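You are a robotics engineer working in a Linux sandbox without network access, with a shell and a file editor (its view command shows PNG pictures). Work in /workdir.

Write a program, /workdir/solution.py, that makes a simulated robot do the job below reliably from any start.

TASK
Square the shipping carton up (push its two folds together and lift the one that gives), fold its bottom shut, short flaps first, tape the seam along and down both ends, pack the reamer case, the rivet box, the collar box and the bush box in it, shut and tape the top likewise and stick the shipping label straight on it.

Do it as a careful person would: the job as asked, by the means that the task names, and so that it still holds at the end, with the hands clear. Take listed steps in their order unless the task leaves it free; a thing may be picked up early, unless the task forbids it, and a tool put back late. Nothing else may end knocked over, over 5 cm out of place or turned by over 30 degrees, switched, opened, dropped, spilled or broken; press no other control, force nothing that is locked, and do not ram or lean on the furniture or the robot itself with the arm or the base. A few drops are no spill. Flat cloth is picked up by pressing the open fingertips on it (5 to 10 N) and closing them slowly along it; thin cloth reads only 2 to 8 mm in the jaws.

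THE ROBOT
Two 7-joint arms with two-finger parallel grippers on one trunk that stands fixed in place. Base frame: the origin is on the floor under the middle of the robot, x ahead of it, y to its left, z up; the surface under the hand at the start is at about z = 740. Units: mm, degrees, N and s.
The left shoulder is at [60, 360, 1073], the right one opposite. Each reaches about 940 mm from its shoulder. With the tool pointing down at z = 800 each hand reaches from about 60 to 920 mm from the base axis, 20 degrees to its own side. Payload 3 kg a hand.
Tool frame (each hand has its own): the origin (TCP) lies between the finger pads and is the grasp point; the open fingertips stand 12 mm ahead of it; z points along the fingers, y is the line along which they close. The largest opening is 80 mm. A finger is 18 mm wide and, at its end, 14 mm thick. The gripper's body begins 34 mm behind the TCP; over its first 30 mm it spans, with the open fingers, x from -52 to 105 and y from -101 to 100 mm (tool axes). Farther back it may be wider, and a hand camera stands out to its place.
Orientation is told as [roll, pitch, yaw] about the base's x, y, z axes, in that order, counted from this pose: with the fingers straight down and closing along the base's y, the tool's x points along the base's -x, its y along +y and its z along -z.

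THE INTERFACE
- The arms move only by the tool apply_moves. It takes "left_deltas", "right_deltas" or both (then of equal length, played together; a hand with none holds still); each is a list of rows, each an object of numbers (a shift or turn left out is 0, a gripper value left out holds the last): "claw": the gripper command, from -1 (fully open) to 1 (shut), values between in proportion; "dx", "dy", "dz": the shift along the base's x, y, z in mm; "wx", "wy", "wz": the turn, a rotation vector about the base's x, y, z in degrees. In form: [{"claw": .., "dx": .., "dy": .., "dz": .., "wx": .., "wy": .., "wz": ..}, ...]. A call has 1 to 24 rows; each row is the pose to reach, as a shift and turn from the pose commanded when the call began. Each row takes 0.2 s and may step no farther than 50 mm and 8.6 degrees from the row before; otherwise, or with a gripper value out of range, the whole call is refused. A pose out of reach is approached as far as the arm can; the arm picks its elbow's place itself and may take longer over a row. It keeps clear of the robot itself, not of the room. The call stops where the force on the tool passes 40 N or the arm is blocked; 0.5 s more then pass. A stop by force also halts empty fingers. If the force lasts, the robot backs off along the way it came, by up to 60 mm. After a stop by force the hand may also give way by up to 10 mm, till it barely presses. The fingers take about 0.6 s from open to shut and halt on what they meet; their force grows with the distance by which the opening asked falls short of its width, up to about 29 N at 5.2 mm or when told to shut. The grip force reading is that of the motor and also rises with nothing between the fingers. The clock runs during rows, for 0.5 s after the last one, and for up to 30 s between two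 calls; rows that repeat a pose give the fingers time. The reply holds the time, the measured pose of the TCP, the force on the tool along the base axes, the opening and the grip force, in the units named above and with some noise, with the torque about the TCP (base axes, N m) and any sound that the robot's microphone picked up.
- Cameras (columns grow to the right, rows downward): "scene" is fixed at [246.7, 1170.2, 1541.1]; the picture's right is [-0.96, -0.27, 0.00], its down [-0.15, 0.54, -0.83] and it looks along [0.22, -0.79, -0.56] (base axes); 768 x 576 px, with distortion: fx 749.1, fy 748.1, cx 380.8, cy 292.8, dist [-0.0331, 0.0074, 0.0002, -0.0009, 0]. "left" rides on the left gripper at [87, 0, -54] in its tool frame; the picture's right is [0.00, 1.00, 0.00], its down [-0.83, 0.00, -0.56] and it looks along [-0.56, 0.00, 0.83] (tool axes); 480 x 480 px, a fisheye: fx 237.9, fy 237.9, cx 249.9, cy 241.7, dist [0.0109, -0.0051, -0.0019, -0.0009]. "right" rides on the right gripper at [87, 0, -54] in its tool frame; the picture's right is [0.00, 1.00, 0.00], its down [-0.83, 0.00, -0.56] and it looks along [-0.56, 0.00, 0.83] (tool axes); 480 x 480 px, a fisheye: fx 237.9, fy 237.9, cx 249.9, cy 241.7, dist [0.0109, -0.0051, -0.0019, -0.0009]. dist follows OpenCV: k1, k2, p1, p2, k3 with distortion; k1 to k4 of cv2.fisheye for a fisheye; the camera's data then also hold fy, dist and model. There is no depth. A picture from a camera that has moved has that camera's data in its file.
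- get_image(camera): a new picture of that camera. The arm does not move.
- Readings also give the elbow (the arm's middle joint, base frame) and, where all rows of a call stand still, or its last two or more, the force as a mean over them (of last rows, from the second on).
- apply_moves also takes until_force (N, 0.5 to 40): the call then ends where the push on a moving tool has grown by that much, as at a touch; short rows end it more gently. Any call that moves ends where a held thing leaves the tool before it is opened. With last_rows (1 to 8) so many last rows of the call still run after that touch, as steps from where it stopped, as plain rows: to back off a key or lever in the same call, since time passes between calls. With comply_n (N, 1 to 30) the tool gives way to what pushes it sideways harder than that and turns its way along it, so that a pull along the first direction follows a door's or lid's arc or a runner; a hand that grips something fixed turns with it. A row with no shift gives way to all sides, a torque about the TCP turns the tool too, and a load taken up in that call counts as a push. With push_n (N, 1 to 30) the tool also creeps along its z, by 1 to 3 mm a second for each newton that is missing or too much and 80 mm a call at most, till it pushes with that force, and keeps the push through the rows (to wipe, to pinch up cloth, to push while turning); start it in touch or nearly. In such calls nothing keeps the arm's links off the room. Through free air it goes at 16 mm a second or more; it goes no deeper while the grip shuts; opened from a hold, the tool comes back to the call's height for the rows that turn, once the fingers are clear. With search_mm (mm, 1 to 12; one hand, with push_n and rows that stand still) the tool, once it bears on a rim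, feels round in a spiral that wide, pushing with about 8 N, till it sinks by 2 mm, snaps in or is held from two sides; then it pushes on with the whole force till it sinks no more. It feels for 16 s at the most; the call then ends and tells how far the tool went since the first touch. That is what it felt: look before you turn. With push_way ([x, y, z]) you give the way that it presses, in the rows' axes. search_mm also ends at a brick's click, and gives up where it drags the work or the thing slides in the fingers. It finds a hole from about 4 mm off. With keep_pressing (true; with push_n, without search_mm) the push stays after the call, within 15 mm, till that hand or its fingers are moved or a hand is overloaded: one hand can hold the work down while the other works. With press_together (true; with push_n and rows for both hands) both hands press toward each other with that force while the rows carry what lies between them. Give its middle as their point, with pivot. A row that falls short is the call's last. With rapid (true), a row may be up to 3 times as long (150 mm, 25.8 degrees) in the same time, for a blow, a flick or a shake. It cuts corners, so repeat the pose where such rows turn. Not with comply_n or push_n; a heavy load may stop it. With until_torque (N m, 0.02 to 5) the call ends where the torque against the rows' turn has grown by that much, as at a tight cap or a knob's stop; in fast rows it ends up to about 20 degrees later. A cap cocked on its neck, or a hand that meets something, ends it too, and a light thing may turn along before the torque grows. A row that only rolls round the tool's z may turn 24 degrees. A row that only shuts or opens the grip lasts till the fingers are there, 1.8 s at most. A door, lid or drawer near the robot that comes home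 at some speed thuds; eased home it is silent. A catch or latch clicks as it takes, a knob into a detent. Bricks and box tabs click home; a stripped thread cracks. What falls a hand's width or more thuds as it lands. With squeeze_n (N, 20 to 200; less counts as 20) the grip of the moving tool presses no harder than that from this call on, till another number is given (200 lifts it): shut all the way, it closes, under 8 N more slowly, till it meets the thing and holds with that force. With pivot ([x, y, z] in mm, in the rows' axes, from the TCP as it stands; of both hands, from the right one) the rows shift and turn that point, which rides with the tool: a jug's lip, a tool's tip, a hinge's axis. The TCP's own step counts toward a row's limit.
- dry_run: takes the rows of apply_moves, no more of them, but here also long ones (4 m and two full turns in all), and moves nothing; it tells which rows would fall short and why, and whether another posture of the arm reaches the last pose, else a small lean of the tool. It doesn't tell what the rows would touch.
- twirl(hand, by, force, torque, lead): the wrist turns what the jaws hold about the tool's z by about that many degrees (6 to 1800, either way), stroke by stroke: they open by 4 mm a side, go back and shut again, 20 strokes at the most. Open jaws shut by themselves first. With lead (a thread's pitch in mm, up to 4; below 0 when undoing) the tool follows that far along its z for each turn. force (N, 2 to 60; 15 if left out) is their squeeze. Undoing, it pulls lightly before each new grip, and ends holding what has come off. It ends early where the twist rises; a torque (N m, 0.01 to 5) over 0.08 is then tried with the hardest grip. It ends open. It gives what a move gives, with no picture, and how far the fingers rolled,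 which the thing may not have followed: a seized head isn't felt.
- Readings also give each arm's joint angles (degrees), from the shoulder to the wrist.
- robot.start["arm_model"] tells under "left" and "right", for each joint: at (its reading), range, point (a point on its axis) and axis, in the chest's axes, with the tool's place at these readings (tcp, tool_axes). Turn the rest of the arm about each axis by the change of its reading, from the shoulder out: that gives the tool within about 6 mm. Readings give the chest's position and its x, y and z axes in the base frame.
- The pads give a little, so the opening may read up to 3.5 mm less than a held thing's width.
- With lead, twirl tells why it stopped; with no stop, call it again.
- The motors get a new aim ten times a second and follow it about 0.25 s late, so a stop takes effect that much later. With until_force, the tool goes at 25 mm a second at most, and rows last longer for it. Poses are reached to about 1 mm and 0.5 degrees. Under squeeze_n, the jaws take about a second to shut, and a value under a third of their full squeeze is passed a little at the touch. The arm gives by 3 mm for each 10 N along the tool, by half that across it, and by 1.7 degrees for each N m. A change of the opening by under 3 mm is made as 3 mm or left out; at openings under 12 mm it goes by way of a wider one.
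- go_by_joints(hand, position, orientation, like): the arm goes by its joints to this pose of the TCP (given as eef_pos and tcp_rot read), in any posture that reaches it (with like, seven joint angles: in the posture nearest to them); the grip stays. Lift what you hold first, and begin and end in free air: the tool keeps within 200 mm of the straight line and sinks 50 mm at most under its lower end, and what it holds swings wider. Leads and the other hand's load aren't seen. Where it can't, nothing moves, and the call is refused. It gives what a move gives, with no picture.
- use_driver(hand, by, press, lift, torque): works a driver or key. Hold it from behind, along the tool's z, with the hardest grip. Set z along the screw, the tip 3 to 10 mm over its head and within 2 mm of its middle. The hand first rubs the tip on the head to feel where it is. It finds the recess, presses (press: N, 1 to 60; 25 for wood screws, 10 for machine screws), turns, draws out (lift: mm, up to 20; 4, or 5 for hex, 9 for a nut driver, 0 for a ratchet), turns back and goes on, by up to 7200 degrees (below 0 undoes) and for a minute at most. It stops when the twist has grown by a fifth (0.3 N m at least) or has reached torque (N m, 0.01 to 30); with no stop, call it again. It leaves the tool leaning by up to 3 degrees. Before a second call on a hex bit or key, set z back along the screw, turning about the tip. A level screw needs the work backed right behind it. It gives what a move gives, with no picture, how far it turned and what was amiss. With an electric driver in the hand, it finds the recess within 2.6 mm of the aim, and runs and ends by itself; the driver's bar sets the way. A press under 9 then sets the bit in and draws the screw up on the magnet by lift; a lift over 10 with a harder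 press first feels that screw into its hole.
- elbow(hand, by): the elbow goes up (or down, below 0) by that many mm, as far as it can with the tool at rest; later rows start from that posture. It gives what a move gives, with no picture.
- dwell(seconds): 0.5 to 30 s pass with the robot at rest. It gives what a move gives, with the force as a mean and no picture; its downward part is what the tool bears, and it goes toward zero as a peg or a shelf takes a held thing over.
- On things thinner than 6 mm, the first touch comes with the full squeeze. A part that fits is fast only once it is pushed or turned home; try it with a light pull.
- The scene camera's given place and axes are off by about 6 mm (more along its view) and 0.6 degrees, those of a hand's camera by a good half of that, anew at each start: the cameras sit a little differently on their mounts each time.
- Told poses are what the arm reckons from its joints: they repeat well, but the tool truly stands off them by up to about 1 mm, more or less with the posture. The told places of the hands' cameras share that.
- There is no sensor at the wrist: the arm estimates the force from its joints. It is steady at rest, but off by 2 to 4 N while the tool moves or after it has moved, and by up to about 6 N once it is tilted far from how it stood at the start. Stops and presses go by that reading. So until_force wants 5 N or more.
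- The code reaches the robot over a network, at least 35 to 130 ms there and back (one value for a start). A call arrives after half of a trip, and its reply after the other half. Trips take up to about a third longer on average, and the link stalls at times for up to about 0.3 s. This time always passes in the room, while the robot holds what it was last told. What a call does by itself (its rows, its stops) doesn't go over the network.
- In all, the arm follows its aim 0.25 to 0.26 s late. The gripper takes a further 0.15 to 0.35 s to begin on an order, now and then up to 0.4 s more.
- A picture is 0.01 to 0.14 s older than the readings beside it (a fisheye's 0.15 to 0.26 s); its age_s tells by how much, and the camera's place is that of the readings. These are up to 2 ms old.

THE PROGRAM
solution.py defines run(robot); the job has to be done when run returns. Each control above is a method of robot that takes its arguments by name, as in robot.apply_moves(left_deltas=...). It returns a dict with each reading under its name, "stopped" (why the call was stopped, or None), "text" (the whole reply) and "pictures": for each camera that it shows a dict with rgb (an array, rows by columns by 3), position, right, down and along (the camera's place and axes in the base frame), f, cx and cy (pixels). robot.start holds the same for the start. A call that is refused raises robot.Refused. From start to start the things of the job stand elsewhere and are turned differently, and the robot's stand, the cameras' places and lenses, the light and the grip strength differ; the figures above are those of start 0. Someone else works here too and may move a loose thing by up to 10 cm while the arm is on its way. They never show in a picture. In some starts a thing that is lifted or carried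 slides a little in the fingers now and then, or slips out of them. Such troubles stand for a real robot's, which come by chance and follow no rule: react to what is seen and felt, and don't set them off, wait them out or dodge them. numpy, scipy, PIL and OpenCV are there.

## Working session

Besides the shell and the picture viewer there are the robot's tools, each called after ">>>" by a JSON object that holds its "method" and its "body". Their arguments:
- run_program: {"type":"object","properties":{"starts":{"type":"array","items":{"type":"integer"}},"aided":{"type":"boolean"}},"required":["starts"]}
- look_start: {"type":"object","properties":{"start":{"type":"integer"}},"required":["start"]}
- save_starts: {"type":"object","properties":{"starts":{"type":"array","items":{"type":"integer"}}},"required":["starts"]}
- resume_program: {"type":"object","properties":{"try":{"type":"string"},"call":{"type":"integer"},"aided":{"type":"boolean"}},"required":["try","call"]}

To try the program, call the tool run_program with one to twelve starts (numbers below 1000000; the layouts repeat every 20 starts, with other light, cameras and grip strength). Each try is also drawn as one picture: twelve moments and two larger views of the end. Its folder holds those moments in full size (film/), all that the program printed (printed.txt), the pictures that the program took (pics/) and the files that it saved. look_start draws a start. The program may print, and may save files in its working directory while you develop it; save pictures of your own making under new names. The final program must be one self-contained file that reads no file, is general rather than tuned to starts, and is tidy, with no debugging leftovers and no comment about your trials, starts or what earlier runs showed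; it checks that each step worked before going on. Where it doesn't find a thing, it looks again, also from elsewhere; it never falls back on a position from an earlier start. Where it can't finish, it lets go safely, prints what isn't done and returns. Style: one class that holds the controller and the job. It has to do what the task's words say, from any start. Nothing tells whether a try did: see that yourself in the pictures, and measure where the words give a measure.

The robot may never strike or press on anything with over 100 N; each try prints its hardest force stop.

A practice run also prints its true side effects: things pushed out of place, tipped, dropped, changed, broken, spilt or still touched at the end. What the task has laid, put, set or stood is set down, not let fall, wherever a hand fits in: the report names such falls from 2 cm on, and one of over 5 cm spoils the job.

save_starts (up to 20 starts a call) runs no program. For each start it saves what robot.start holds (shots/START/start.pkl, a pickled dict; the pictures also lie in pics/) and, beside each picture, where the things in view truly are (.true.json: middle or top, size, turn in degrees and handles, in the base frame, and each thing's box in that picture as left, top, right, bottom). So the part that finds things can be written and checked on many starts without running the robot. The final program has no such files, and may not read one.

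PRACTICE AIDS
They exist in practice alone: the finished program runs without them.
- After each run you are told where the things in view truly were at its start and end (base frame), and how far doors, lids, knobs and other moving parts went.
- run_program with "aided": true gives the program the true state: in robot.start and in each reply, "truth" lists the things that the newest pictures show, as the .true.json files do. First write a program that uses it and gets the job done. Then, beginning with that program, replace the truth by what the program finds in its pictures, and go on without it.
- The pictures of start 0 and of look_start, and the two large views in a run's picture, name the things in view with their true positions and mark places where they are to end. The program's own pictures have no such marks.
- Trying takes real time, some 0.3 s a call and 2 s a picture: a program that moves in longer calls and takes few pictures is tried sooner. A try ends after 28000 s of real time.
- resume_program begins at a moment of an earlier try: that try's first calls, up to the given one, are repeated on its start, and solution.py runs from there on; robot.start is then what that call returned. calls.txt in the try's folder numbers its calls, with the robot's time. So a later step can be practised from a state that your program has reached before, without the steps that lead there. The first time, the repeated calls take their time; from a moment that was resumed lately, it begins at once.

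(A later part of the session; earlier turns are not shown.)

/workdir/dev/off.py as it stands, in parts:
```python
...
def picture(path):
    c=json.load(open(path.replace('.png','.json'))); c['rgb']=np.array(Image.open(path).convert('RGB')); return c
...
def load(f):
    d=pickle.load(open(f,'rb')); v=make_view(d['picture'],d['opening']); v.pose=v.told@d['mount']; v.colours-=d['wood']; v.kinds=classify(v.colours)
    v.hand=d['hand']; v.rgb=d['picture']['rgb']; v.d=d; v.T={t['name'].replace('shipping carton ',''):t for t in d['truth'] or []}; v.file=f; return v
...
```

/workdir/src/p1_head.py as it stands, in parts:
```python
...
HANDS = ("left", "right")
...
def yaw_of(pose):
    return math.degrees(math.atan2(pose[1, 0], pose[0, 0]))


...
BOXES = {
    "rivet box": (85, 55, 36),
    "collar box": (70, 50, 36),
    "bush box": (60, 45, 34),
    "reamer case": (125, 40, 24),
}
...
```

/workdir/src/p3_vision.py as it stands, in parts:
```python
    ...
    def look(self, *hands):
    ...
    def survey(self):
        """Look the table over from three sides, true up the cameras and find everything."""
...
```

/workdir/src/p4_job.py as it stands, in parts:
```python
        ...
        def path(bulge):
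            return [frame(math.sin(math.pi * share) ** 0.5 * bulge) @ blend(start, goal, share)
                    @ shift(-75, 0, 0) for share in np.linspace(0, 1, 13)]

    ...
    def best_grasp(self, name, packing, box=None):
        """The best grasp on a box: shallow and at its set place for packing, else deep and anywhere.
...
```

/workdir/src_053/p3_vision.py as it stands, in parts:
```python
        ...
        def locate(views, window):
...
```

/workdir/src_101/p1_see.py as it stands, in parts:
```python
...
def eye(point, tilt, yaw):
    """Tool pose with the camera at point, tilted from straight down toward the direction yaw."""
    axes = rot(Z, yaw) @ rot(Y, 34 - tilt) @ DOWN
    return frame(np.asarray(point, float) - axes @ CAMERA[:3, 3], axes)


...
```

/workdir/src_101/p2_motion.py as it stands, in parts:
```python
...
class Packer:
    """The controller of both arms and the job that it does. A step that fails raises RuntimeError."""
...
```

```bash
cd /workdir; sed -n 900,1180p solution.py
```

```text
    def choose_spot(self):
        """Where the carton is worked on: clear of the fixtures, both its ends within the right arm's reach.

        Where the fixtures push it far to the left it stands at a slant, which spares the right wrist.
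        """
        for x in range(560, 400, -5):
            y = least = math.sqrt(248 ** 2 - (x - 365) ** 2) - 153
            while clearance(rim(rectangle(level(x, y, 0), -135, 135, -300, 110), 12), self.fixtures()[:4]) < 15:
                y += 5
            off_leaflet = clearance(rim(rectangle(level(x, y, 0), -135, 135, -260, 110)), self.fixtures()[4:])
            if off_leaflet > 25 and math.hypot(x + 120, y + 257) < 765:
                break
        self.spot = np.array([max(x, self.near_edge + 130), y])
        self.slant = 9 * ramp(y - least, 30, 90) * ramp(-x, -550, -520)

    def home(self, height):
        return level(*self.spot, TABLE + height, self.slant)

    def slide_path(self, flat):
        """Poses of the flat carton on its way to the working spot, kept off the fixtures."""
        start, goal = flat @ shift(75, 0, 0), level(*self.spot, TABLE, -90) @ shift(75, 0, 0)

        def path(bulge):
            return [frame(math.sin(math.pi * share) ** 0.5 * bulge) @ blend(start, goal, share)
                    @ shift(-75, 0, 0) for share in np.linspace(0, 1, 13)]

        def merit(bulge):
            rims = [rim(rectangle(pose, -105, 255, -126, 126), 10) for pose in path(bulge)[1:]]
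            return min(clearance(np.concatenate(rims), self.fixtures()), 20) - 0.05 * np.abs(bulge).sum()

        return path(max((np.array([x, y, 0]) for x in range(-90, 1, 30) for y in (0, 30, 60)), key=merit))

    def swept(self):
        """Outlines of where the carton and the hands will be while it is slid, squared, turned and packed."""
        outlines = [outline for pose in (level(*self.spot, TABLE), self.home(0))
                    for outline in (rectangle(pose, -160, 160, -270, 100), place(pose, LEFT_HAND_SWEEP))]
        if self.foot is None:
            outlines += [rectangle(pose, -105, 255, -126, 126) for pose in self.slide_path(self.carton)]
        return outlines

    def reach(self, hand, poses):
        """How far the least convenient of some poses lies within the reach of an arm."""
        return min(min(250 - abs(self.stretch(hand, pose) - 545), 125 - abs(self.heading(hand, pose) + 45 * SIDE[hand]))
                   for pose in poses)

    def off_leaflet(self, points):
        x, y, z = place(np.linalg.inv(self.leaflet), points).T
        return np.maximum(np.abs(y) - 217, 0.59 * z - 0.81 * x - 4).min()

    def room(self, poses, opening, target, carton=None, overhang=10, flare=58):
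        """Least room between a hand in some poses, with what overhangs its fingers, and all but its target.

        flare is how far the spread flaps of the carton are taken to stand out.
        """
        fingers = rim(rectangle(shift(0, 0, 12), -overhang, overhang, -opening / 2 - 14, opening / 2 + 14), 3)
        body = rim(np.array(HAND_BODY, float), 3)
        points = np.concatenate([place(pose, [*fingers, *body, *(body - 60 * Z)]) for pose in poses])
        solids = [(self.footprint(name), self.sizes[name][2]) for name in self.boxes if name != target]
        solids += list(zip(self.fixtures(), (45, 58, 58, 76)))[3 * (target == "tape gun"):]
        solids.append((rectangle(self.label, -58, 0, -39, 39), 76))
        solids.append((rectangle(shift(0, self.left_edge, 0), 0, 1200, 30, 500), 40))  # what stands on the next table
        rooms = [clearance(points[points[:, 2] < TABLE + height + 4], [outline]) for outline, height in solids]
        rooms.append(self.off_leaflet(points))
        if self.foot or carton is not None:
            x, y, z = place(np.linalg.inv(self.carton if self.foot else carton), points).T
            flare = flare * (self.flaps == SPREAD or not self.foot) * np.interp(z, (48, 95, 115, 125), (0, 1, 1, 0))
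            rooms.append(np.max([np.abs(x) - 111, np.abs(y) - 80 - flare, z - 130], 0).min())
        return min(rooms)

    def in_the_way(self, name):
        return clearance(rim(self.footprint(name)), self.swept()) < 8 or self.best_grasp(name, True).room < 4

    def make_room(self):
        """Set the boxes aside that lie in the way or could not be taken for packing."""
        self.stand_by()
        views = self.look(*HANDS)
        for name in self.boxes:
            self.find_box(name, views, good=0.25)
        for _ in range(12):
            blocking = [name for name in self.boxes if self.in_the_way(name)]
            if not blocking:
                return
            self.set_aside(min(blocking, key=lambda name: self.best_grasp(name, False).cost
                               - 0.2 * self.boxes[name][1, 3]))
        raise RuntimeError("the boxes could not be moved out of the way")

    def free_place(self, name):
        others, fixtures, swept, options = self.footprints(name), self.fixtures(), self.swept(), []
        for x, y, yaw in itertools.product(np.arange(self.near_edge + 50, 760, 15),
                                           np.arange(self.spot[1] + 130, self.left_edge - 30, 15), (0, 90)):
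            pose = level(x, y, TABLE + self.sizes[name][2], yaw)
            edge = rim(self.footprint(name, pose), 4)
            room = min(clearance(edge, others) - 30, clearance(edge, fixtures) - 35,
                       edge[:, 0].min() - self.near_edge - 20, self.left_edge - edge[:, 1].max() - 20)
            if room > -20:
                cramped = max(0, 320 - math.hypot(x - 60, y - 360))
                remote = abs(y - self.left_edge) + abs(x - self.spot[0] - 50) / 4
                options.append((min(room, 8) - cramped - 0.01 * remote, pose))
        for _, pose in sorted(options, key=lambda option: -option[0]):
            if clearance(rim(self.footprint(name, pose)), swept) > 15 and self.best_grasp(name, True, pose).room > 12:
                return pose
        raise RuntimeError(f"there is no free place for the {name}")

    # ---------------------------------------------------------------- handling the boxes, with the left hand

    def best_grasp(self, name, packing, box=None):
        """The best grasp on a box: shallow and at its set place for packing, else deep and anywhere.

        A grip names the size that the jaws span and how far toward the camera they take it.
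        """
        box, size, depth = self.boxes[name] if box is None else box, self.sizes[name], 9 if packing else 18
        grips = [(1, offset) for offset in (0, -8, 8, -16, 16)] + [(0, 0)] * (size[0] <= 70)
        carton, options = self.home(53) if packing else None, []
        grips, pitches = ([PACKED[name][0]], [0]) if packing else (grips, (0, 18, 35))
        for (across, offset), way, pitch, lean in itertools.product(grips, (-1, 1), pitches, (0, -5, 5, -10, 10)):
            point = way * offset, 0, 12 - depth + np.sign(depth - 12) * abs(lean) / 4
            upright = box @ turn(Z, 90 * (1 - across)) @ tool(point, -Z, way * X)
            pose = upright @ shift(0, 12 * sin(lean), 0) @ turn(X, lean) @ turn(Y, pitch)
            upright = upright @ turn(Y, pitch)
            opening = min(80, size[across] + 16)
            room = min(self.room(descent(pose), opening, name, carton), self.reach("left", descent(pose)))
            cost = (30 * max(0, 8 - room) + abs(self.heading("left", pose) + 40) / 4
                    + max(0, 320 - self.stretch("left", shift(0, 0, 90) @ pose))
                    + 2 * abs(lean) + pitch + 3 * abs(offset) * (not packing) + 50 * (1 - across))
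            options.append(SimpleNamespace(cost=cost, room=room, upright=upright, pose=pose, opening=opening,
                                           span=size[across], depth=depth))
        return min(options, key=lambda option: option.cost)

    def carry(self, goal, **options):
        """Lead the left hand low over the boxes where its way is clear, else above everything."""
        start, (name, _) = self.aim["left"], self.load.get("left", (None, None))
        opening, overhang = (self.opening("left"), self.sizes[name][0] / 2 + 16) if name else (80, 10)
        for height in (0, 830, 900, 960, 1040):
            corners = [start] + self.route("left", goal, max(height, goal[2, 3]))
            way = [blend(*pair, share) for pair in zip(corners[1:3], corners[2:4]) for share in np.linspace(0.1, 1, 10)]
            short = np.linalg.norm(goal[:2, 3] - start[:2, 3]) < 20 and apart(start, goal)[1] < 15
            if short or height and self.room(way + raised(way, -35), opening, name, overhang=overhang) > 12:
                break
        self.travel(left=goal, height=max(height, goal[2, 3]), **options)

    def hover(self, name, packing):
        """Follow a box until it is seen where it was expected. Returns the grasp, if there is room for one."""
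        self.park("right")
        moved = True
        for _ in range(6):
            before, grasp = self.boxes[name], self.best_grasp(name, packing)
            if grasp.room < 0 or not moved:
                return grasp if grasp.room >= 0 else None
            self.carry(shift(0, 0, 90) @ grasp.pose, opening=grasp.opening, hold=1)
            self.raise_elbow("left")
            views = self.look("left")
            self.find_box(name, views)
            self.check_neighbours(name, views)
            moved = apart(before, self.boxes[name])[0] > 15
        raise RuntimeError(f"the {name} does not stay in one place")

    def pick(self, name, grasp):
        """Grasp a box and lift it. Returns the tool's pose in the frame of the box's top."""
        clear = grasp.depth + 8 + max(0, 36 - self.sizes[name][2])
        self.carry(shift(0, 0, clear) @ grasp.pose, opening=grasp.opening, mm=25)
        require(not self.move(left=grasp.pose, mm=5, hold=1, until_force=10), f"the fingers missed the {name}")
        require(abs(self.grip("left", 0, 3) - grasp.span) < 5, f"the fingers did not close on the {name}")
        box, held = self.boxes[name], np.linalg.inv(self.boxes[name]) @ grasp.upright
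        self.load["left"] = name, lambda: self.set_down(name, held, box)
        self.move(left=shift(0, 0, 45) @ grasp.pose, mm=15)
        require(self.opening("left") > grasp.span - 5, f"the {name} slipped out")
        return held

    def release(self, hand, extra):
        self.grip(hand, min(80, self.opening(hand) + extra))
        del self.load[hand]

    def set_down(self, name, held, box):
        pose = max((box @ turn(Z, half) @ held for half in (0, 180)),
                   key=lambda pose: min(8, self.room(descent(pose), self.opening("left") + 14, name),
                                        self.reach("left", descent(pose)))
                   - abs(self.heading("left", pose) + 40) / 120)
        self.carry(shift(0, 0, 16) @ pose)
        self.move(left=shift(0, 0, -1) @ pose, mm=4, hold=1, until_force=8)
        self.release("left", 14)
        self.move(left=shift(0, 0, 90) @ pose, hold=1)
        self.boxes[name] = box

    def plan_drag(self, hand, name, top, outline, others, grasp_room):
        """Poses of a hand that draws a thing by its top to where grasp_room, given the shift, is larger.

        To get at what lies under a spread flap, the hand may lift that flap a little from the side.
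        """
        options = []
        for angle, distance in itertools.product(range(0, 360, 15), (50, 90, 130)):
            way = rot(Z, angle) @ X
            poses = [leaning(way, 36, top + (10 + step) * way) for step in np.linspace(0, distance, 5)]
            edge = np.concatenate([rim(outline) + share * distance * way for share in (0.3, 0.65, 1)])
            free, firm = (self.room(poses + raised(poses, 20), 20, name, flare=flare) for flare in (58, 0))
            room = min(10, firm, max(free, free / 8), self.room(descent(poses[-1]), 20, name),
                       clearance(edge, others), self.reach(hand, poses + descent(poses[-1])),
                       edge[:, 0].min() - min(self.near_edge, outline[:, 0].min()), self.left_edge - edge[:, 1].max())
            options.append((room, distance, frame(distance * way), poses))
        room, _, step, poses = max(sorted(options, key=lambda option: -option[0])[:16],
                                   key=lambda option: 3 * option[0] - option[1] / 20 + min(grasp_room(option[2]), 25))
        require(room > -8, f"there is no room to get at the {name}")
        return step, poses

    def drag(self, hand, name, poses, push):
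        self.one(hand, raised(poses[-1:], 20), opening=20, mm=25)
        self.one(hand, raised(poses[:1], 20), mm=12)
        require(self.one(hand, shift(0, 0, -12) @ poses[0], mm=4, until_force=7), f"the fingers missed the {name}")
        self.one(hand, self.aim[hand], hold=3, push_n=push, push_way=[0, 0, -1])
        self.one(hand, frame(gap(poses[0], poses[-1])[0]) @ self.aim[hand], mm=10, push_n=push, push_way=[0, 0, -1])
        self.aim[hand] = self.pose(hand)
        self.one(hand, raised(poses[-1:], 20) + raised(poses[-1:], 150), opening=20, hold=1)

    def set_aside(self, name):
        """Carry a box to a free place or, if there is no room to grasp it, draw it into the open."""
        grasp, box = self.hover(name, False), self.boxes[name]
        if grasp:
            goal = self.free_place(name)
            self.set_down(name, self.pick(name, grasp), goal)
            self.find_box(name, self.look("left"))
            return
        others = self.footprints(name) + self.fixtures()
        step, poses = self.plan_drag("left", name, box[:3, 3], self.footprint(name), others,
                                     lambda step: self.best_grasp(name, False, step @ box).room)
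        self.carry(shift(0, 0, 150) @ poses[-1], opening=80, hold=1)
        self.find_box(name, self.look("left"), good=0.25)
        if apart(box, self.boxes[name])[0] < 12:
            self.drag("left", name, poses, 9)
            self.boxes[name] = step @ box
            if self.foot:
                self.find_carton(self.flaps)

    # ---------------------------------------------------------------- squaring and turning

    def slide_flat(self):
        """Press the fingertips of both hands on the flat carton and slide it to the working spot."""
        def hands(pose, height):
            return [pose @ between @ tool(125 * outward + height * Z, -Z, outward) for outward in (-X, X)]

        for _ in range(8):
            before, between = self.carton, shift(75, 0, 0) @ turn(Z, wrap(-90 - yaw_of(self.carton)) / 2)
            self.travel(*hands(before, 160), height=900, opening=60, hold=1)
            self.find_flat(self.look(*HANDS), around(place(before, (75, 0, 0)), 120))
            path = self.slide_path(self.carton)
            far, angle = apart(path[0], path[-1])
            if far < 10 and angle < 3:
                return
            if apart(before, self.carton)[0] > 20:
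                if any(self.in_the_way(name) for name in self.boxes):
                    self.make_room()
                continue
            self.both([hands(self.carton, 45)])
            self.both([hands(self.carton, 24)], mm=5)
            self.both([hands(self.carton, 24)], hold=5, push_n=9)
            self.both([hands(pose, 24) for pose in path], mm=15, deg=5, hold=1, push_n=9)
            self.both([hands(path[-1], 80)], hold=1)
            self.aim = {hand: self.pose(hand) for hand in HANDS}
            self.carton = path[-1]
        raise RuntimeError("the flat carton could not be slid to the working spot")

    @staticmethod
    def on_folds(flat, angle, lift, pinch, lean_left=0.0, lean_right=0.0):
        """Both hands on the folds of a carton opened by angle, its front wall lifted by lift."""
        corner = np.array([105, 0, 3 * max(cos(lift), cos(angle - lift))])
        first = corner + 210 * np.array([-cos(lift), 0, sin(lift)])
        second = corner + 150 * np.array([cos(angle - lift), 0, sin(angle - lift)])
        inward = pinch * (second - first) / np.linalg.norm(second - first)
        card_left = 3 * max(sin(lift + lean_left), sin(angle - lift - lean_left))
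        card_right = 3 * max(sin(angle - lift + lean_right), sin(lift - lean_right))
        left = frame(first + inward, rot(Y, -lean_left)) @ tool((-9 - card_left, 0, 11), -Z, -X)
        right = frame(second - inward, rot(Y, lean_right)) @ tool(
            (9 + card_right, 0, 11 - 5 * min(1, angle / 30) * (angle > lift)), -Z, X)
        left[2, 3] = max(left[2, 3], 1.5 + 12 * cos(lean_left) + 9 * sin(lean_left))
        return flat @ left, flat @ right

    def square(self, overbend=134):
        """Push the folds together, lift the one that gives, and bend past square so that it stays."""
        if self.flat is not None and self.is_square():
            return
        self.make_room()
        self.slide_flat()
        flat = self.flat = self.carton
```

```bash
cd /workdir; ls runs/105_start332 runs/105_start332/pics | head -80; cat runs/105_start332/calls.txt | cut -c1-200 | tail -40; cat dev/fuzz.py; ls runs | grep -E "start(12|32|52|112|212|252|312|332)$"
```

```text
runs/105_start332:
calls.txt
film
film.png
pics
printed.txt
solution.py

runs/105_start332/pics:
000_left.json
000_left.png
000_right.json
000_right.png
000_scene.json
000_scene.png
002_left.json
002_left.png
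003_right.json
003_right.png
006_left.json
006_left.png
007_right.json
007_right.png
009_left.json
009_left.png
011_right.json
011_right.png
014_left.json
014_left.png
015_right.json
015_right.png
017_left.json
017_left.png
018_right.json
018_right.png
021_left.json
021_left.png
022_right.json
022_right.png
024_left.json
024_left.png
025_right.json
025_right.png
028_left.json
028_left.png
029_right.json
029_right.png
033_left.json
033_left.png
044_left.json
044_left.png
049_left.json
049_left.png
060_left.json
060_left.png
076_left.json
076_left.png
077_right.json
077_right.png
091_left.json
091_left.png
093_right.json
093_right.png
107_left.json
107_left.png
108_right.json
108_right.png
123_left.json
123_left.png
124_right.json
124_right.png
138_left.json
138_left.png
139_right.json
139_right.png
85 137.2 s go_by_joints
86 139.4 s apply_moves
87 139.5 s get_image
88 139.6 s get_image
89 142.7 s apply_moves
90 147.0 s dwell
91 148.1 s apply_moves
92 148.9 s apply_moves
93 150.1 s apply_moves
94 150.8 s apply_moves
95 153.0 s apply_moves
96 153.8 s go_by_joints
97 156.0 s apply_moves
98 156.8 s go_by_joints
99 159.0 s apply_moves
100 159.0 s get_image
101 159.1 s get_image
102 162.3 s apply_moves
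103 166.4 s dwell
104 167.6 s apply_moves
105 168.4 s apply_moves
106 169.6 s apply_moves
107 170.3 s apply_moves
108 172.5 s apply_moves
109 173.3 s go_by_joints
110 175.5 s apply_moves
111 176.3 s go_by_joints
112 178.4 s apply_moves
113 178.5 s get_image
114 178.6 s get_image
115 181.8 s apply_moves
116 186.0 s dwell
117 187.1 s apply_moves
118 187.9 s apply_moves
119 189.1 s apply_moves
120 189.8 s apply_moves
121 192.0 s apply_moves
122 192.8 s go_by_joints
123 195.0 s apply_moves
124 195.8 s go_by_joints
"""fake robot with random faults; reports exceptions and lines never run"""
import sys,glob,pickle,random,traceback,io,contextlib as cl,copy,numpy as np
src=''.join(open(f).read() for f in sorted(glob.glob('/workdir/src/p[1-4]*.py'))); G={}
open('/tmp/sol.py','w').write(src); code=compile(src,'/tmp/sol.py','exec'); exec(code,G); globals().update({k:v for k,v in G.items() if not k.startswith('__')})
D=pickle.load(open('/workdir/dev/scenes.pkl','rb')); hit=set()
mon=sys.monitoring; mon.use_tool_id(1,'c')
def line(c,n):
    if c.co_filename=='/tmp/sol.py': hit.add(n)
    return mon.DISABLE
mon.register_callback(1,mon.events.LINE,line); mon.set_events(1,mon.events.LINE)
class Refused(Exception): pass
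class Robot:
    Refused=Refused
    def __init__(s,p):
        s.p=p; s.T={'left':frame((412,342,1057),DOWN),'right':frame((588,13,1084),DOWN)}; s.o={h:80. for h in HANDS}; s.n=0; s.start=s.reply(); s.f=0
    def reply(s,stopped=None):
        s.n+=1; r=dict(stopped=stopped,text='',heard=random.choice(['','snap']),pictures={h:None for h in HANDS})
        for h in HANDS:
            r.update({h+'_eef_pos':s.T[h][:3,3].tolist(),h+'_tcp_rot':Rotation.from_matrix(s.T[h][:3,:3]@DOWN).as_euler('xyz',degrees=True).tolist(),h+'_opening':s.o[h],h+'_grip_force':0,h+'_torque':[0,0,0],
              h+'_ft_force':[0,(s.n%3)*9*SIDE[h]*(1 if random.random()<.9 else -1) if 0 else 0,0],h+'_joint angles':[0,0,random.choice([0,50]),0,0,0,0],h+'_elbow':[0,0,random.choice([1300,1380])]})
        if getattr(s,'pinch',0): r['left_ft_force']=[0,9,0]; r['right_ft_force']=[0,-9,0]
        return r
    def apply_moves(s,until_force=None,**k):
        f=sys._getframe(1); names=[]
        while f: names.append(f.f_code.co_name); L=f.f_locals if f.f_code.co_name in('pick','tip_over') else locals().get('L'); f=f.f_back
        s.pinch='tip_over' in names and 'free' in L and random.random()>s.p
        import json; json.dumps(k)
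        for h in HANDS:
            rows=k.get(h+'_deltas')
            if not rows: continue
            assert 1<=len(rows)<=24; last=np.zeros(6)
            for r in rows:
                v=np.array([r[a] for a in('dx','dy','dz','wx','wy','wz')]); assert np.isfinite(v).all()
                assert np.linalg.norm(v[:3]-last[:3])<=50.001 and apart(frame(axes=rot(last[3:],1)),frame(axes=rot(v[3:],1)))[1]<=8.601,(names,v,last); last=v; assert -1<=r.get('claw',0)<=1
            s.T[h]=frame(s.T[h][:3,3]+v[:3],rot(v[3:],1)@s.T[h][:3,:3])
            if 'claw' in r:
                s.o[h]=40*(1-r['claw'])
                if s.o[h]==0 and random.random()>s.p: s.o[h]=L['grasp'].span if 'pick' in names else (54 if 'tip_gun' in names else 22) if 'grasp_gun' in names else 0
        if random.random()<s.p/12:
            if random.random()<.5: s.o={h:0 for h in HANDS}
            return s.reply('stopped in row 1: the held thing left the tool; x')
        if random.random()<s.p/6 and len(rows or k.get('left_deltas') or k['right_deltas'])>1:
            r=s.reply(); r['text']='x\nleft hand out of reach, approached as far as the arm can: row %d (row 3: the arm is stretched; short by 11.0 mm'%len(rows or k.get('left_deltas') or k['right_deltas']); return r
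        if until_force and (any(n in names for n in('feel_roller','drag','lower'))!=(random.random()<s.p/2)): return s.reply('the force changed by as much as was asked; x')
        return s.reply()
    def get_image(s,camera): return s.reply()
    def dwell(s,seconds): return s.reply()
    def elbow(s,hand,by): float(by); return s.reply()
    def go_by_joints(s,hand,position,orientation,like):
        if random.random()<s.p: raise Refused('no')
        s.T[hand]=frame(position,Rotation.from_euler('xyz',orientation,degrees=True).as_matrix()@DOWN); return s.reply()
def trial(k,p):
    d=copy.deepcopy(D[k]); R=Robot(p); s=Packer(R); bad=lambda q=1:random.random()<p*q
    jog=lambda T,q=1:level(*(T[:2,3]+np.random.uniform(-70,70,2)),T[2,3],yaw_of(T)+random.uniform(-30,30)) if bad(q) else T
    G['make_view']=lambda *a:SimpleNamespace(told=np.eye(4),colours=np.zeros(3)); G['wood_colour']=lambda v:0; G['classify']=lambda c:0
    G['true_mounts']=lambda v:{h:np.eye(4) for h in HANDS}; G['table_edges']=lambda *a:(d['near_edge'],d['left_edge'])
    fit=lambda:0.1 if bad() else .8
    G['locate_leaflet']=lambda *a:(d['leaflet'],fit()); G['locate_flat']=lambda *a:(jog(d['carton'] if s.carton is None else s.carton),fit())
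    def box(v,name,w,size,taken):
        T=jog(s.boxes.get(name,d['boxes'][name]),.5); return level(*T[:2,3],TABLE+size[2],yaw_of(T)),fit()*(1 if size==BOXES[name] else random.uniform(0,1.5))
    def gun(*a):
        T=d['gun'] if s.gun is None else s.gun
        if 'tape gun' in s.tumbled and bad(3): T=level(random.uniform(350,650),random.uniform(-450,-150),769,random.uniform(-180,180))@turn(X,random.choice([0,180]))
        return jog(T,.5),fit()
    def tilted(*a):
        T=level(random.uniform(350,650),random.uniform(-450,-150),769,random.uniform(-180,180))@turn(X,random.choice([0,180,90,-80]))
        return T,fit()
    G['locate_tilted_gun']=tilted; G['locate_label_end']=lambda v,e:(e@shift(0,12,0) if bad(3) else e,fit())
    def label(v,w,h=75,f=.3):
        if h!=75: return s.carton,fit()
        return (d['label'],fit()) if w[1]-w[0]>50 else (d['label'],.9-fit())
    G.update(locate_box=box,locate_gun=gun,locate_label=label,held_at=lambda *a:(random.choice([20,-30]) if bad() else GUN_GRIP,40+random.random()),taped_share=lambda *a:1-bad(),seen_inside=lambda *a:400*bad(3),
      locate_carton=lambda v,g,foot,e,*a:(g@shift(30,0,0) if bad() else g,np.array(e,float)+40*bad(.5),0.,fit()))
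    out=io.StringIO(); lg=s.let_go
    def let_go():
        if not isinstance(sys.exc_info()[1],(RuntimeError,Refused)): print(traceback.format_exc()[-700:],file=sys.stderr)
        lg()
    s.let_go=let_go
    with cl.redirect_stdout(out): s.work()
    return R.n,out.getvalue().splitlines()
if __name__=='__main__':
    n=int(sys.argv[1]); seen=set(); done=0
    for i in range(n):
        random.seed(i); np.random.seed(i)
        try: c,o=trial(i%20,0 if i==0 else random.choice([.03,.08,.15])); done+=o[-1].startswith('The carton'); i or print(c,o); seen|={l for l in o if 'Error' in l}
        except Exception:
            t=traceback.format_exc()
            if t[-120:] not in seen: seen.add(t[-120:]); print(i,t[-900:])
    print('done',done,'of',n,[x for x in seen if x.startswith('Trouble')])
    def lines(c):
        yield from(l for _,_,l in c.co_lines() if l and l!=c.co_firstlineno)
        for k in c.co_consts:
            if hasattr(k,'co_lines'): yield from lines(k)
    L=src.split('\n'); a=next(i for i,l in enumerate(L) if l.startswith('class Packer'))
    cls=next(k for k in code.co_consts if getattr(k,'co_name','')=='Packer')
    for l in sorted({l for k in cls.co_consts if hasattr(k,'co_lines') for l in lines(k)}-hit): print('not run',l,L[l-1].strip()[:90])
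035_start12
046_start32
075_start52
078_start52
085_start52
086_start112
089_start212
099_start252
102_start312
105_start332
```

```bash
cd /workdir; grep -n "def stretch" -A14 solution.py; grep -n "def heading" -A8 solution.py; grep -n "def leaning" -A8 solution.py; grep -n "def descent" -A5 solution.py; grep -n "def fixtures" -A16 solution.py; grep -n "def survey" -A45 solution.py; diff final_101.py final_105.py
```

```text
730:    def stretch(hand, pose):
731-        """Distance from the shoulder to the wrist for a tool pose."""
732-        return np.linalg.norm(place(pose, (0, 0, -207)) - (60, 360 * SIDE[hand], 1073))
733-
734-    def route(self, hand, goal, height):
735-        """Up to a height, across to above the goal, turning the way that the wrist can, and down."""
736-        start = self.aim[hand]
737-        above = [shift(0, 0, max(0, height - pose[2, 3])) @ pose for pose in (start, goal)]
738-        first, second = self.heading(hand, start), self.heading(hand, goal)
739-        middle = blend(*above, 0.5)
740-        if abs(first - second) > 140:
741-            middle[:3, :3] = rot(Z, (first + second) / 2) @ DOWN
742-        while self.stretch(hand, middle) < 300:
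743-            middle[0, 3] += 10
744-        return [above[0], middle, above[1], goal]
724:    def heading(hand, pose):
725-        """Yaw of a tool, counted within the travel of that hand's last joint."""
726-        camera = pose[:2, 0] - pose[:2, 2] * pose[2, 0] / min(pose[2, 2], -0.3)
727-        return wrap(math.degrees(math.atan2(-camera[1], -camera[0])), 360, -55 * SIDE[hand])
728-
729-    @staticmethod
730-    def stretch(hand, pose):
731-        """Distance from the shoulder to the wrist for a tool pose."""
732-        return np.linalg.norm(place(pose, (0, 0, -207)) - (60, 360 * SIDE[hand], 1073))
73:def leaning(outward, lean, tip):
74-    """Tool that leans outward, camera on that side, with its fingertips' lower edge at tip."""
75-    outward = np.asarray(outward, float)
76-    x, z = outward * cos(lean) - Z * sin(lean), -outward * sin(lean) - Z * cos(lean)
77-    return tool(np.asarray(tip, float) - 12 * z - 9 * x, z, x)
78-
79-
80-def gap(start, end):
81-    """Shift and rotation vector from one pose to another."""
106:def descent(pose):
107-    return [shift(0, 0, height) @ pose for height in range(0, 101, 20)]
108-
109-
110-def rim(outline, count=6):
111-    """Points spread along the edges of an outline."""
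891:    def fixtures(self):
892-        """Outlines of what must stay where it is: gun, label feeder, and the leaflet with what it hides."""
893-        return [rectangle(self.gun, -62, 80, -14, 14), rectangle(self.gun, 77, 187, -30, 80),
894-                rectangle(self.gun, 187, 248, -46, 30), rectangle(self.label, -35, 86, -61, 61),
895-                place(self.leaflet, [(0, -215, 0), (300, -400, 0), (300, 400, 0), (0, 215, 0)])]
896-
897-    def footprints(self, but):
898-        return [self.footprint(name) for name in self.boxes if name != but]
899-
900-    def choose_spot(self):
901-        """Where the carton is worked on: clear of the fixtures, both its ends within the right arm's reach.
902-
903-        Where the fixtures push it far to the left it stands at a slant, which spares the right wrist.
904-        """
905-        for x in range(560, 400, -5):
906-            y = least = math.sqrt(248 ** 2 - (x - 365) ** 2) - 153
907-            while clearance(rim(rectangle(level(x, y, 0), -135, 135, -300, 110), 12), self.fixtures()[:4]) < 15:
816:    def survey(self):
817-        """Look the table over from three sides, true up the cameras and find everything."""
818-        views = self.look_over(470, 230, 1200, 15, 0, 0)
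819-        views += self.look_over(520, 170, 1050, 25, 40) + self.look_over(520, 310, 1050, 25, -100)
820-        self.mount = true_mounts(views)
821-        for view in views:
822-            view.pose = view.told @ self.mount[view.hand]
823-        self.leaflet = self.seek("leaflet", locate_leaflet, 0.3, views, (600, 900, -150, 200), (500, 1000, -400, 400))
824-        self.near_edge, self.left_edge = table_edges(views, self.leaflet)
825-        self.find_flat(views, (self.near_edge + 100, 750, -300, 350), 0.35)
826-        self.gun = self.seek("tape gun", locate_gun, 0.45, views, (self.near_edge + 20, 650, -620, -150))
827-        self.find_label(views, (520, 900, -560, -120), 0.26)
828-        for name in BOXES:
829-            self.find_box(name, views, self.table() + (0, -100, 350, 0), 0.28)
830-        self.choose_spot()
831-
832-    def find_flat(self, views, window, good=0.4):
833-        self.carton = self.seek("flat carton", locate_flat, good, views, window)
834-
835-    def find_label(self, views, window, good=0.3):
836-        self.label = self.seek("label", locate_label, good, views, window)
837-
838-    def sight_box(self, name, views, window):
839-        """Pose and size of a box, and the fit. Once tumbled it may lie on a side or, if short, on an end."""
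840-        taken = self.footprints(name) + self.fixtures()
841-        taken += [rectangle(self.carton, -108, 108, -78, 78)] if self.foot else []
842-        options = []
843-        ways_to_lie = 1 if name not in self.tumbled else 2 if BOXES[name][0] > 100 else 3
844-        for order in ((0, 1, 2), (0, 2, 1), (1, 2, 0))[:ways_to_lie]:
845-            size = tuple(BOXES[name][axis] for axis in order)
846-            pose, fit = locate_box(views, name, window, size, taken)
847-            options.append((fit + 0.1 * (not options), (pose, size), fit))
848-        return max(options, key=lambda option: option[0])[1:]
849-
850-    def find_box(self, name, views, window=None, good=0.35):
851-        window = around(self.boxes[name][:, 3], 120) if window is None else window
852-        sight = functools.partial(self.sight_box, name)
853-        self.boxes[name], self.sizes[name] = self.seek(name, sight, good, views, window)
854-
855-    def check_neighbours(self, name, views):
856-        """Note where the boxes near one are now, as far as the views show them well."""
857-        for other, box in self.boxes.items():
858-            if other != name and apart(box, self.boxes[name])[0] < 220:
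859-                found, fit = self.sight_box(other, views, around(box[:, 3], 110))
860-                if fit > 0.5:
861-                    self.boxes[other], self.sizes[other] = found
74c74
<     """Tool that leans outward, camera on that side, with its fingertips' inner edge at tip."""
---
>     """Tool that leans outward, camera on that side, with its fingertips' lower edge at tip."""
839c839
<         """Pose and size of a box, which lies flat unless it has tumbled on to a side or an end, and the fit."""
---
>         """Pose and size of a box, and the fit. Once tumbled it may lie on a side or, if short, on an end."""
843c843,844
<         for order in ((0, 1, 2), (0, 2, 1), (1, 2, 0))[:3 if name in self.tumbled else 1]:
---
>         ways_to_lie = 1 if name not in self.tumbled else 2 if BOXES[name][0] > 100 else 3
>         for order in ((0, 1, 2), (0, 2, 1), (1, 2, 0))[:ways_to_lie]:
948,949c949,953
<     def room(self, poses, opening, target, carton=None, overhang=10):
<         """Least room between a hand in some poses, with what overhangs its fingers, and all but its target."""
---
>     def room(self, poses, opening, target, carton=None, overhang=10, flare=58):
>         """Least room between a hand in some poses, with what overhangs its fingers, and all but its target.
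> 
>         flare is how far the spread flaps of the carton are taken to stand out.
>         """
955a960
>         solids.append((rectangle(shift(0, self.left_edge, 0), 0, 1200, 30, 500), 40))  # what stands on the next table
960c965
<             flare = 58 * (self.flaps == SPREAD or not self.foot) * np.interp(z, (48, 95, 115, 125), (0, 1, 1, 0))
---
>             flare = flare * (self.flaps == SPREAD or not self.foot) * np.interp(z, (48, 95, 115, 125), (0, 1, 1, 0))
1079c1084,1087
<         """Poses of a hand that draws a thing by its top to where grasp_room, given the shift, is larger."""
---
>         """Poses of a hand that draws a thing by its top to where grasp_room, given the shift, is larger.
> 
>         To get at what lies under a spread flap, the hand may lift that flap a little from the side.
>         """
1081c1089
<         for angle, distance in itertools.product(range(0, 360, 20), (50, 90, 130)):
---
>         for angle, distance in itertools.product(range(0, 360, 15), (50, 90, 130)):
1083c1091
<             poses = [leaning(way, 32, top + (10 + step) * way) for step in np.linspace(0, distance, 5)]
---
>             poses = [leaning(way, 36, top + (10 + step) * way) for step in np.linspace(0, distance, 5)]
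1085c1093,1094
<             room = min(10, self.room(poses + raised(poses, 15) + descent(poses[-1]), 20, name),
---
>             free, firm = (self.room(poses + raised(poses, 20), 20, name, flare=flare) for flare in (58, 0))
>             room = min(10, firm, max(free, free / 8), self.room(descent(poses[-1]), 20, name),
1095c1104,1105
<         self.one(hand, raised([poses[-1], poses[0]], 40), opening=20, mm=25)
---
>         self.one(hand, raised(poses[-1:], 20), opening=20, mm=25)
>         self.one(hand, raised(poses[:1], 20), mm=12)
1117a1128,1129
>             if self.foot:
>                 self.find_carton(self.flaps)
1554,1555c1566,1571
<         """Swing the gun, held at x, back into its place, or into the open if it has slid far in the fingers."""
<         x = min(x, self.gun_grip()[0])
---
>         """Swing the gun, held at x, back into its place, or into the open if it has slid far in the fingers.
> 
>         If it has slid toward the fingertips it hangs lower, so that the hand keeps higher.
>         """
>         seen, distance = self.gun_grip()
>         x, sag = min(x, seen), np.clip(distance - 45, 0, 35)
1560c1576
<         self.move(right=way[::-1], mm=45, deg=8.4)
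---
>         self.move(right=way[-1:] + raised(way[-2::-1], sag), mm=45, deg=8.4)
1671c1687
<         over = self.carton @ tool((*point[:2], 165), -Z, camera) @ turn(Y, pitch)
---
>         above = tool((*point[:2], 165), -Z, camera) @ turn(Y, pitch)
1674c1690
<             self.travel(left=over, opening=80, hold=1)
---
>             self.travel(left=self.carton @ above, opening=80, hold=1)
1686a1703
>         over = self.carton @ above
```

```bash
cd /workdir; grep -n "def look(" -A22 solution.py; grep -n "def seek" -A22 solution.py; grep -n "def __init__" -A26 solution.py | sed -n 1,60p; grep -n "def look_over" -A16 solution.py; python3 -c "
import pickle,numpy as np
np.set_printoptions(precision=1,suppress=True)
D=pickle.load(open('dev/scenes.pkl','rb')); d=D[12]
import math
for k,v in d.items():
    if k=='boxes':
        for n,T in v.items(): print(n,T[:3,3],math.degrees(math.atan2(T[1,0],T[0,0])))
    elif hasattr(v,'shape') and v.shape==(4,4): print(k,v[:3,3],math.degrees(math.atan2(v[1,0],v[0,0])))
    else: print(k,v)
"; cat runs/102_start312/printed.txt
```

```text
785:    def look(self, *hands):
786-        views = []
787-        for hand in hands:
788-            view = make_view(self.call("get_image", camera=hand)["pictures"][hand], self.opening(hand))
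789-            if hand not in self.wood:
790-                self.wood[hand] = wood_colour(view)
791-            view.hand, view.pose = hand, view.told @ self.mount[hand]
792-            view.colours -= self.wood[hand]
793-            view.kinds = classify(view.colours)
794-            views.append(view)
795-        return views
796-
797-    def look_over(self, x, y, z, tilt, yaw, opening=80):
798-        """Views of both hands from poses that mirror each other."""
799-        self.travel(*(eye((x, y * SIDE[hand], z), tilt, yaw * SIDE[hand]) for hand in HANDS),
800-                    height=980 if self.foot is None else 1040, opening=opening, hold=1)
801-        return self.look(*HANDS)
802-
803-    def seek(self, name, locate, good, views, window, wide=None):
804-        """What locate finds in the views; unless it fits well, search the table from other places too."""
805-        best = locate(views, window)
806-        for outlook in OUTLOOKS:
807-            if best[1] < good:
803:    def seek(self, name, locate, good, views, window, wide=None):
804-        """What locate finds in the views; unless it fits well, search the table from other places too."""
805-        best = locate(views, window)
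806-        for outlook in OUTLOOKS:
807-            if best[1] < good:
808-                other = locate(self.look_over(*outlook), self.table() if wide is None else wide)
809-                best = max(best, other, key=lambda found: found[1])
810-        require(best[1] > 0.7 * good, f"the {name} cannot be found")
811-        return best[0]
812-
813-    def table(self):
814-        return np.array([self.near_edge, self.leaflet[0, 3] + 130, -650, self.left_edge])
815-
816-    def survey(self):
817-        """Look the table over from three sides, true up the cameras and find everything."""
818-        views = self.look_over(470, 230, 1200, 15, 0, 0)
819-        views += self.look_over(520, 170, 1050, 25, 40) + self.look_over(520, 310, 1050, 25, -100)
820-        self.mount = true_mounts(views)
821-        for view in views:
822-            view.pose = view.told @ self.mount[view.hand]
823-        self.leaflet = self.seek("leaflet", locate_leaflet, 0.3, views, (600, 900, -150, 200), (500, 1000, -400, 400))
824-        self.near_edge, self.left_edge = table_edges(views, self.leaflet)
825-        self.find_flat(views, (self.near_edge + 100, 750, -300, 350), 0.35)
633:    def __init__(self, robot):
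634-        self.robot = robot
635-        self.now = robot.start
636-        self.aim = {hand: self.pose(hand) for hand in HANDS}
637-        self.sounds = ""
638-        self.mount = {hand: np.eye(4) for hand in HANDS}
639-        self.wood, self.boxes, self.sizes = {}, {}, dict(BOXES)
640-        self.gun = self.gun_home = self.label = self.carton = self.flaps = self.spot = self.slant = None
641-        self.near_edge = self.left_edge = self.leaflet = self.flat = None
642-        self.gun_out = False  # taken from its place and not yet seen back there
643-        self.labelled = False  # the label has been laid on the carton
644-        self.tumbled = set()  # what has been let go of and may lie in any way
645-        self.foot = None  # how far the squared carton reaches below its middle
646-        self.load = {}  # what a hand holds, as the way to put it down
647-
648-    # ---------------------------------------------------------------- moving
649-
650-    def call(self, name, **arguments):
651-        reply = getattr(self.robot, name)(**arguments)
652-        if "left_eef_pos" in reply:
653-            self.now = reply
654-        self.sounds += f" {reply.get('heard') or ''}"
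655-        return reply
656-
657-    def pose(self, hand):
658-        turned = Rotation.from_euler("xyz", self.now[hand + "_tcp_rot"], degrees=True)
659-        return frame(self.now[hand + "_eef_pos"], turned.as_matrix() @ DOWN)
797:    def look_over(self, x, y, z, tilt, yaw, opening=80):
798-        """Views of both hands from poses that mirror each other."""
799-        self.travel(*(eye((x, y * SIDE[hand], z), tilt, yaw * SIDE[hand]) for hand in HANDS),
800-                    height=980 if self.foot is None else 1040, opening=opening, hold=1)
801-        return self.look(*HANDS)
802-
803-    def seek(self, name, locate, good, views, window, wide=None):
804-        """What locate finds in the views; unless it fits well, search the table from other places too."""
805-        best = locate(views, window)
806-        for outlook in OUTLOOKS:
807-            if best[1] < good:
808-                other = locate(self.look_over(*outlook), self.table() if wide is None else wide)
809-                best = max(best, other, key=lambda found: found[1])
810-        require(best[1] > 0.7 * good, f"the {name} cannot be found")
811-        return best[0]
812-
813-    def table(self):
rivet box [497.7 194.8 776. ] -6.640000000000001
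collar box [673.8  73.7 776. ] -39.040000000000006
bush box [349.5 -14.9 774. ] 4.64
reamer case [460.7 304.5 764. ] 17.44
gun [ 412.5 -519.7  769. ] 1.056
label [ 739.7 -415.   815. ] 22.080000000000002
carton [ 588.4 -153.   740. ] -109.2
spot [560.    0.2]
near_edge 316.0
left_edge 412.0
leaflet [797.  -78.8 740. ] 0.0
Trouble: stopped in row 3 (left hand): the held thing left the tool
The carton is packed, taped and labelled.
```

View /workdir/runs/105_start332/film.png

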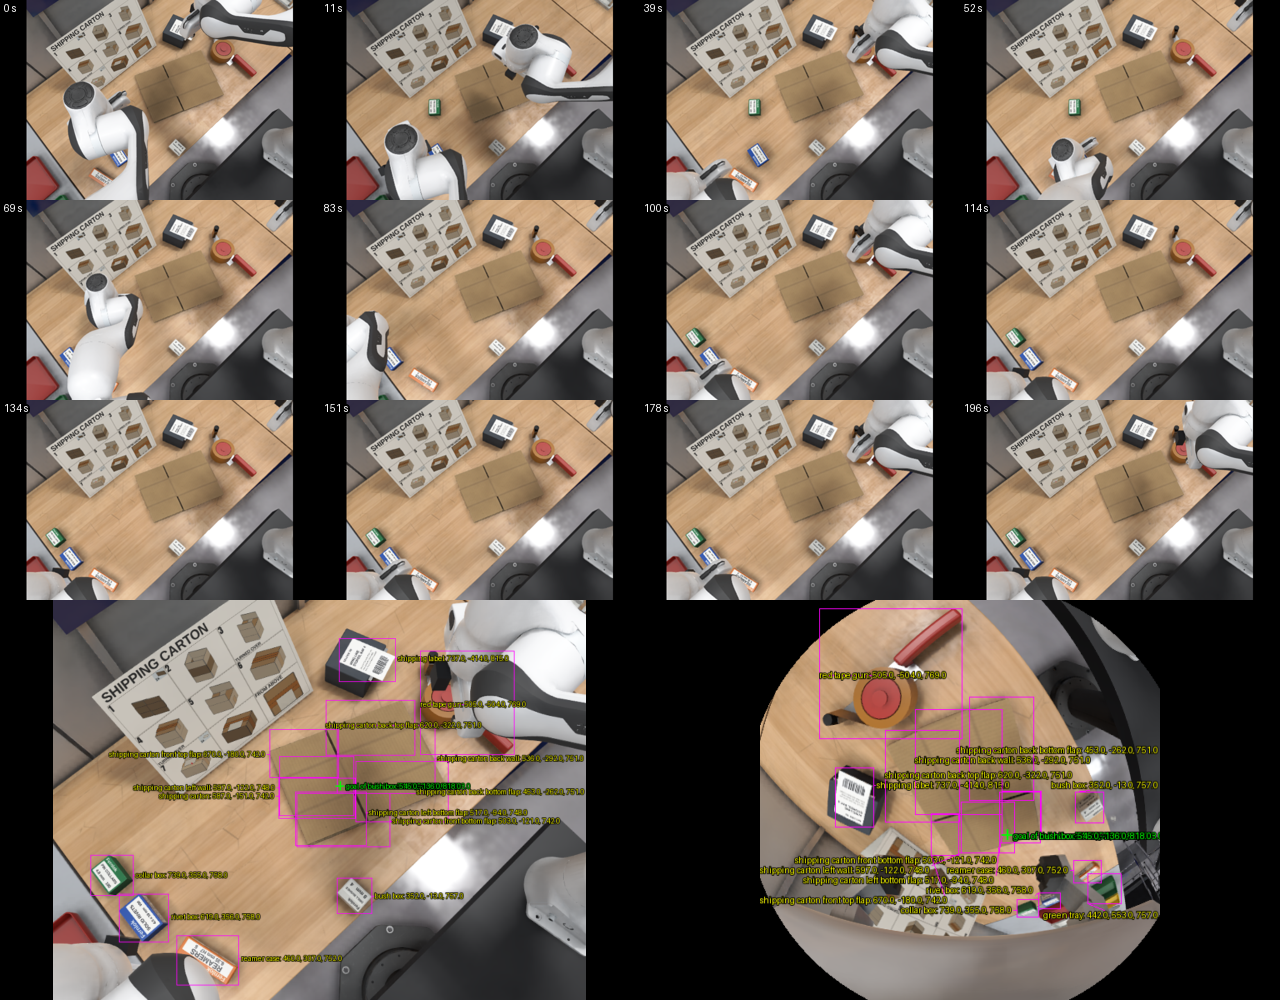

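```bash
cd /workdir; cat > dev/re332.py <<'E'
from off import *
run=sys.argv[1] if len(sys.argv)>1 else '105_start332'
P=f'/workdir/runs/{run}/pics/'
files=sorted(f for f in glob.glob(P+'*.png') if not os.path.basename(f).startswith('000'))
class Robot:
    class Refused(Exception): pass
    start=None
s=Packer.__new__(Packer)
s.mount={h:np.eye(4) for h in HANDS}; s.wood,s.boxes,s.sizes={}, {}, dict(BOXES)
s.gun=s.gun_home=s.label=s.carton=s.flaps=s.spot=s.slant=s.near_edge=s.left_edge=s.leaflet=s.flat=s.foot=None
s.tumbled=set(); s.load={}; it=iter(files); op=[80]
def call(name,camera):
    f=next(it); assert camera in f,(f,camera); print('  pic',os.path.basename(f)); return {'pictures':{camera:picture(f)}}
s.call=call; s.opening=lambda h:op[0]
def look_over(x,y,z,t,yaw,opening=80):
    op[0]=opening; print('look_over',x,y,z); return s.look(*HANDS)
s.look_over=look_over
sk=s.seek
def seek(name,locate,good,views,window,wide=None):
    def loc(v,w):
        r=locate(v,w); T=r[0][0] if isinstance(r[0],tuple) else r[0]; print(name,np.array(w).round(),T[:3,3].round(),round(yaw_of(T)),'fit %.2f'%r[1]); return r
    return sk(name,loc,good,views,window,wide)
s.seek=seek
s.survey(); print(s.near_edge,s.left_edge,s.spot,s.slant)
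pickle.dump({k:v for k,v in s.__dict__.items() if not callable(v)},open('/tmp/s332.pkl','wb'))
for n in s.boxes:
    g=s.best_grasp(n,False); print(n,s.boxes[n][:3,3],g.room,g.cost)
E
cd dev; time python3 re332.py
```

```text
look_over 470 230 1200
  pic 002_left.png
  pic 003_right.png
look_over 520 170 1050
  pic 006_left.png
  pic 007_right.png
look_over 520 310 1050
  pic 009_left.png
  pic 011_right.png
leaflet [ 600  900 -150  200] [795. -76. 740.] 0 fit 0.49
flat carton [ 412.  750. -300.  350.] [ 585. -151.  740.] -109 fit 0.58
tape gun [ 332.  650. -620. -150.] [ 409. -517.  769.] 1 fit 0.54
label [ 520  900 -560 -120] [ 736. -413.  815.] 21 fit 0.50
rivet box [ 312.  825. -300.  416.] [495. 198. 776.] -6 fit 0.53
collar box [ 312.  825. -300.  416.] [671.  76. 776.] -40 fit 0.60
bush box [ 312.  825. -300.  416.] [345. -14. 774.] 7 fit 0.14
look_over 560 330 1150
  pic 014_left.png
  pic 015_right.png
bush box [ 312.  925. -650.  416.] [341. -15. 774.] 11 fit 0.18
look_over 470 230 1200
  pic 017_left.png
  pic 018_right.png
bush box [ 312.  925. -650.  416.] [ 836. -480.  774.] -71 fit 0.25
look_over 400 380 1130
  pic 021_left.png
  pic 022_right.png
bush box [ 312.  925. -650.  416.] [ 448. -102.  774.] -53 fit 0.15
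look_over 620 190 1150
  pic 024_left.png
  pic 025_right.png
bush box [ 312.  925. -650.  416.] [352.   1. 774.] 46 fit 0.15
reamer case [ 312.  825. -300.  416.] [458. 308. 764.] 18 fit 0.42
312.0 416.0 [560.     0.23] 0.0
rivet box [494.71 197.68 776.  ] 46.52270346924393 8.5
collar box [671.31  76.   776.  ] 69.16625777568254 0.0
bush box [ 836.19 -479.68  774.  ] -221.98916674491738 7039.855002347522
reamer case [457.71 307.52 764.  ] 35.38000687916493 14.399999999999999
real	0m15.401s
user	0m15.404s
sys	0m0.711s
```

```bash
cd /workdir; sed -n 1,60p solution.py; grep -n "^def make_view" solution.py
```

```text
"""Make up a shipping carton, pack four boxes in it, tape it shut and label it.

Poses are 4 x 4 matrices in the base frame (mm, degrees). The frame of the standing carton
lies in the middle of its walls, with x along the seam, away from the robot, and z up.
"""
import contextlib
import functools
import itertools
import math
import re
from types import SimpleNamespace

import cv2
import numpy as np
from scipy.optimize import least_squares
from scipy.spatial.transform import Rotation

X, Y, Z = np.eye(3)
TABLE = 740.0
DOWN = np.diag([-1.0, 1.0, -1.0])
HANDS = ("left", "right")
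SIDE = {"left": 1, "right": -1}


def sin(degrees):
    return math.sin(math.radians(degrees))


def cos(degrees):
    return math.cos(math.radians(degrees))


def wrap(angle, period=360.0, middle=0.0):
    return (angle - middle + period / 2) % period - period / 2 + middle


def rot(axis, degrees):
    return Rotation.from_rotvec(np.asarray(axis, float) * degrees, degrees=True).as_matrix()


def frame(origin=(0, 0, 0), axes=np.eye(3)):
    pose = np.eye(4)
    pose[:3, :3], pose[:3, 3] = axes, origin
    return pose


def level(x, y, z, yaw=0.0):
    return frame((x, y, z), rot(Z, yaw))


def shift(x, y, z):
    return frame((x, y, z))


def turn(axis, degrees):
    return frame(axes=rot(axis, degrees))


def place(pose, points):
    return np.asarray(points, float) @ pose[:3, :3].T + pose[:3, 3]
210:def make_view(picture, opening):
```

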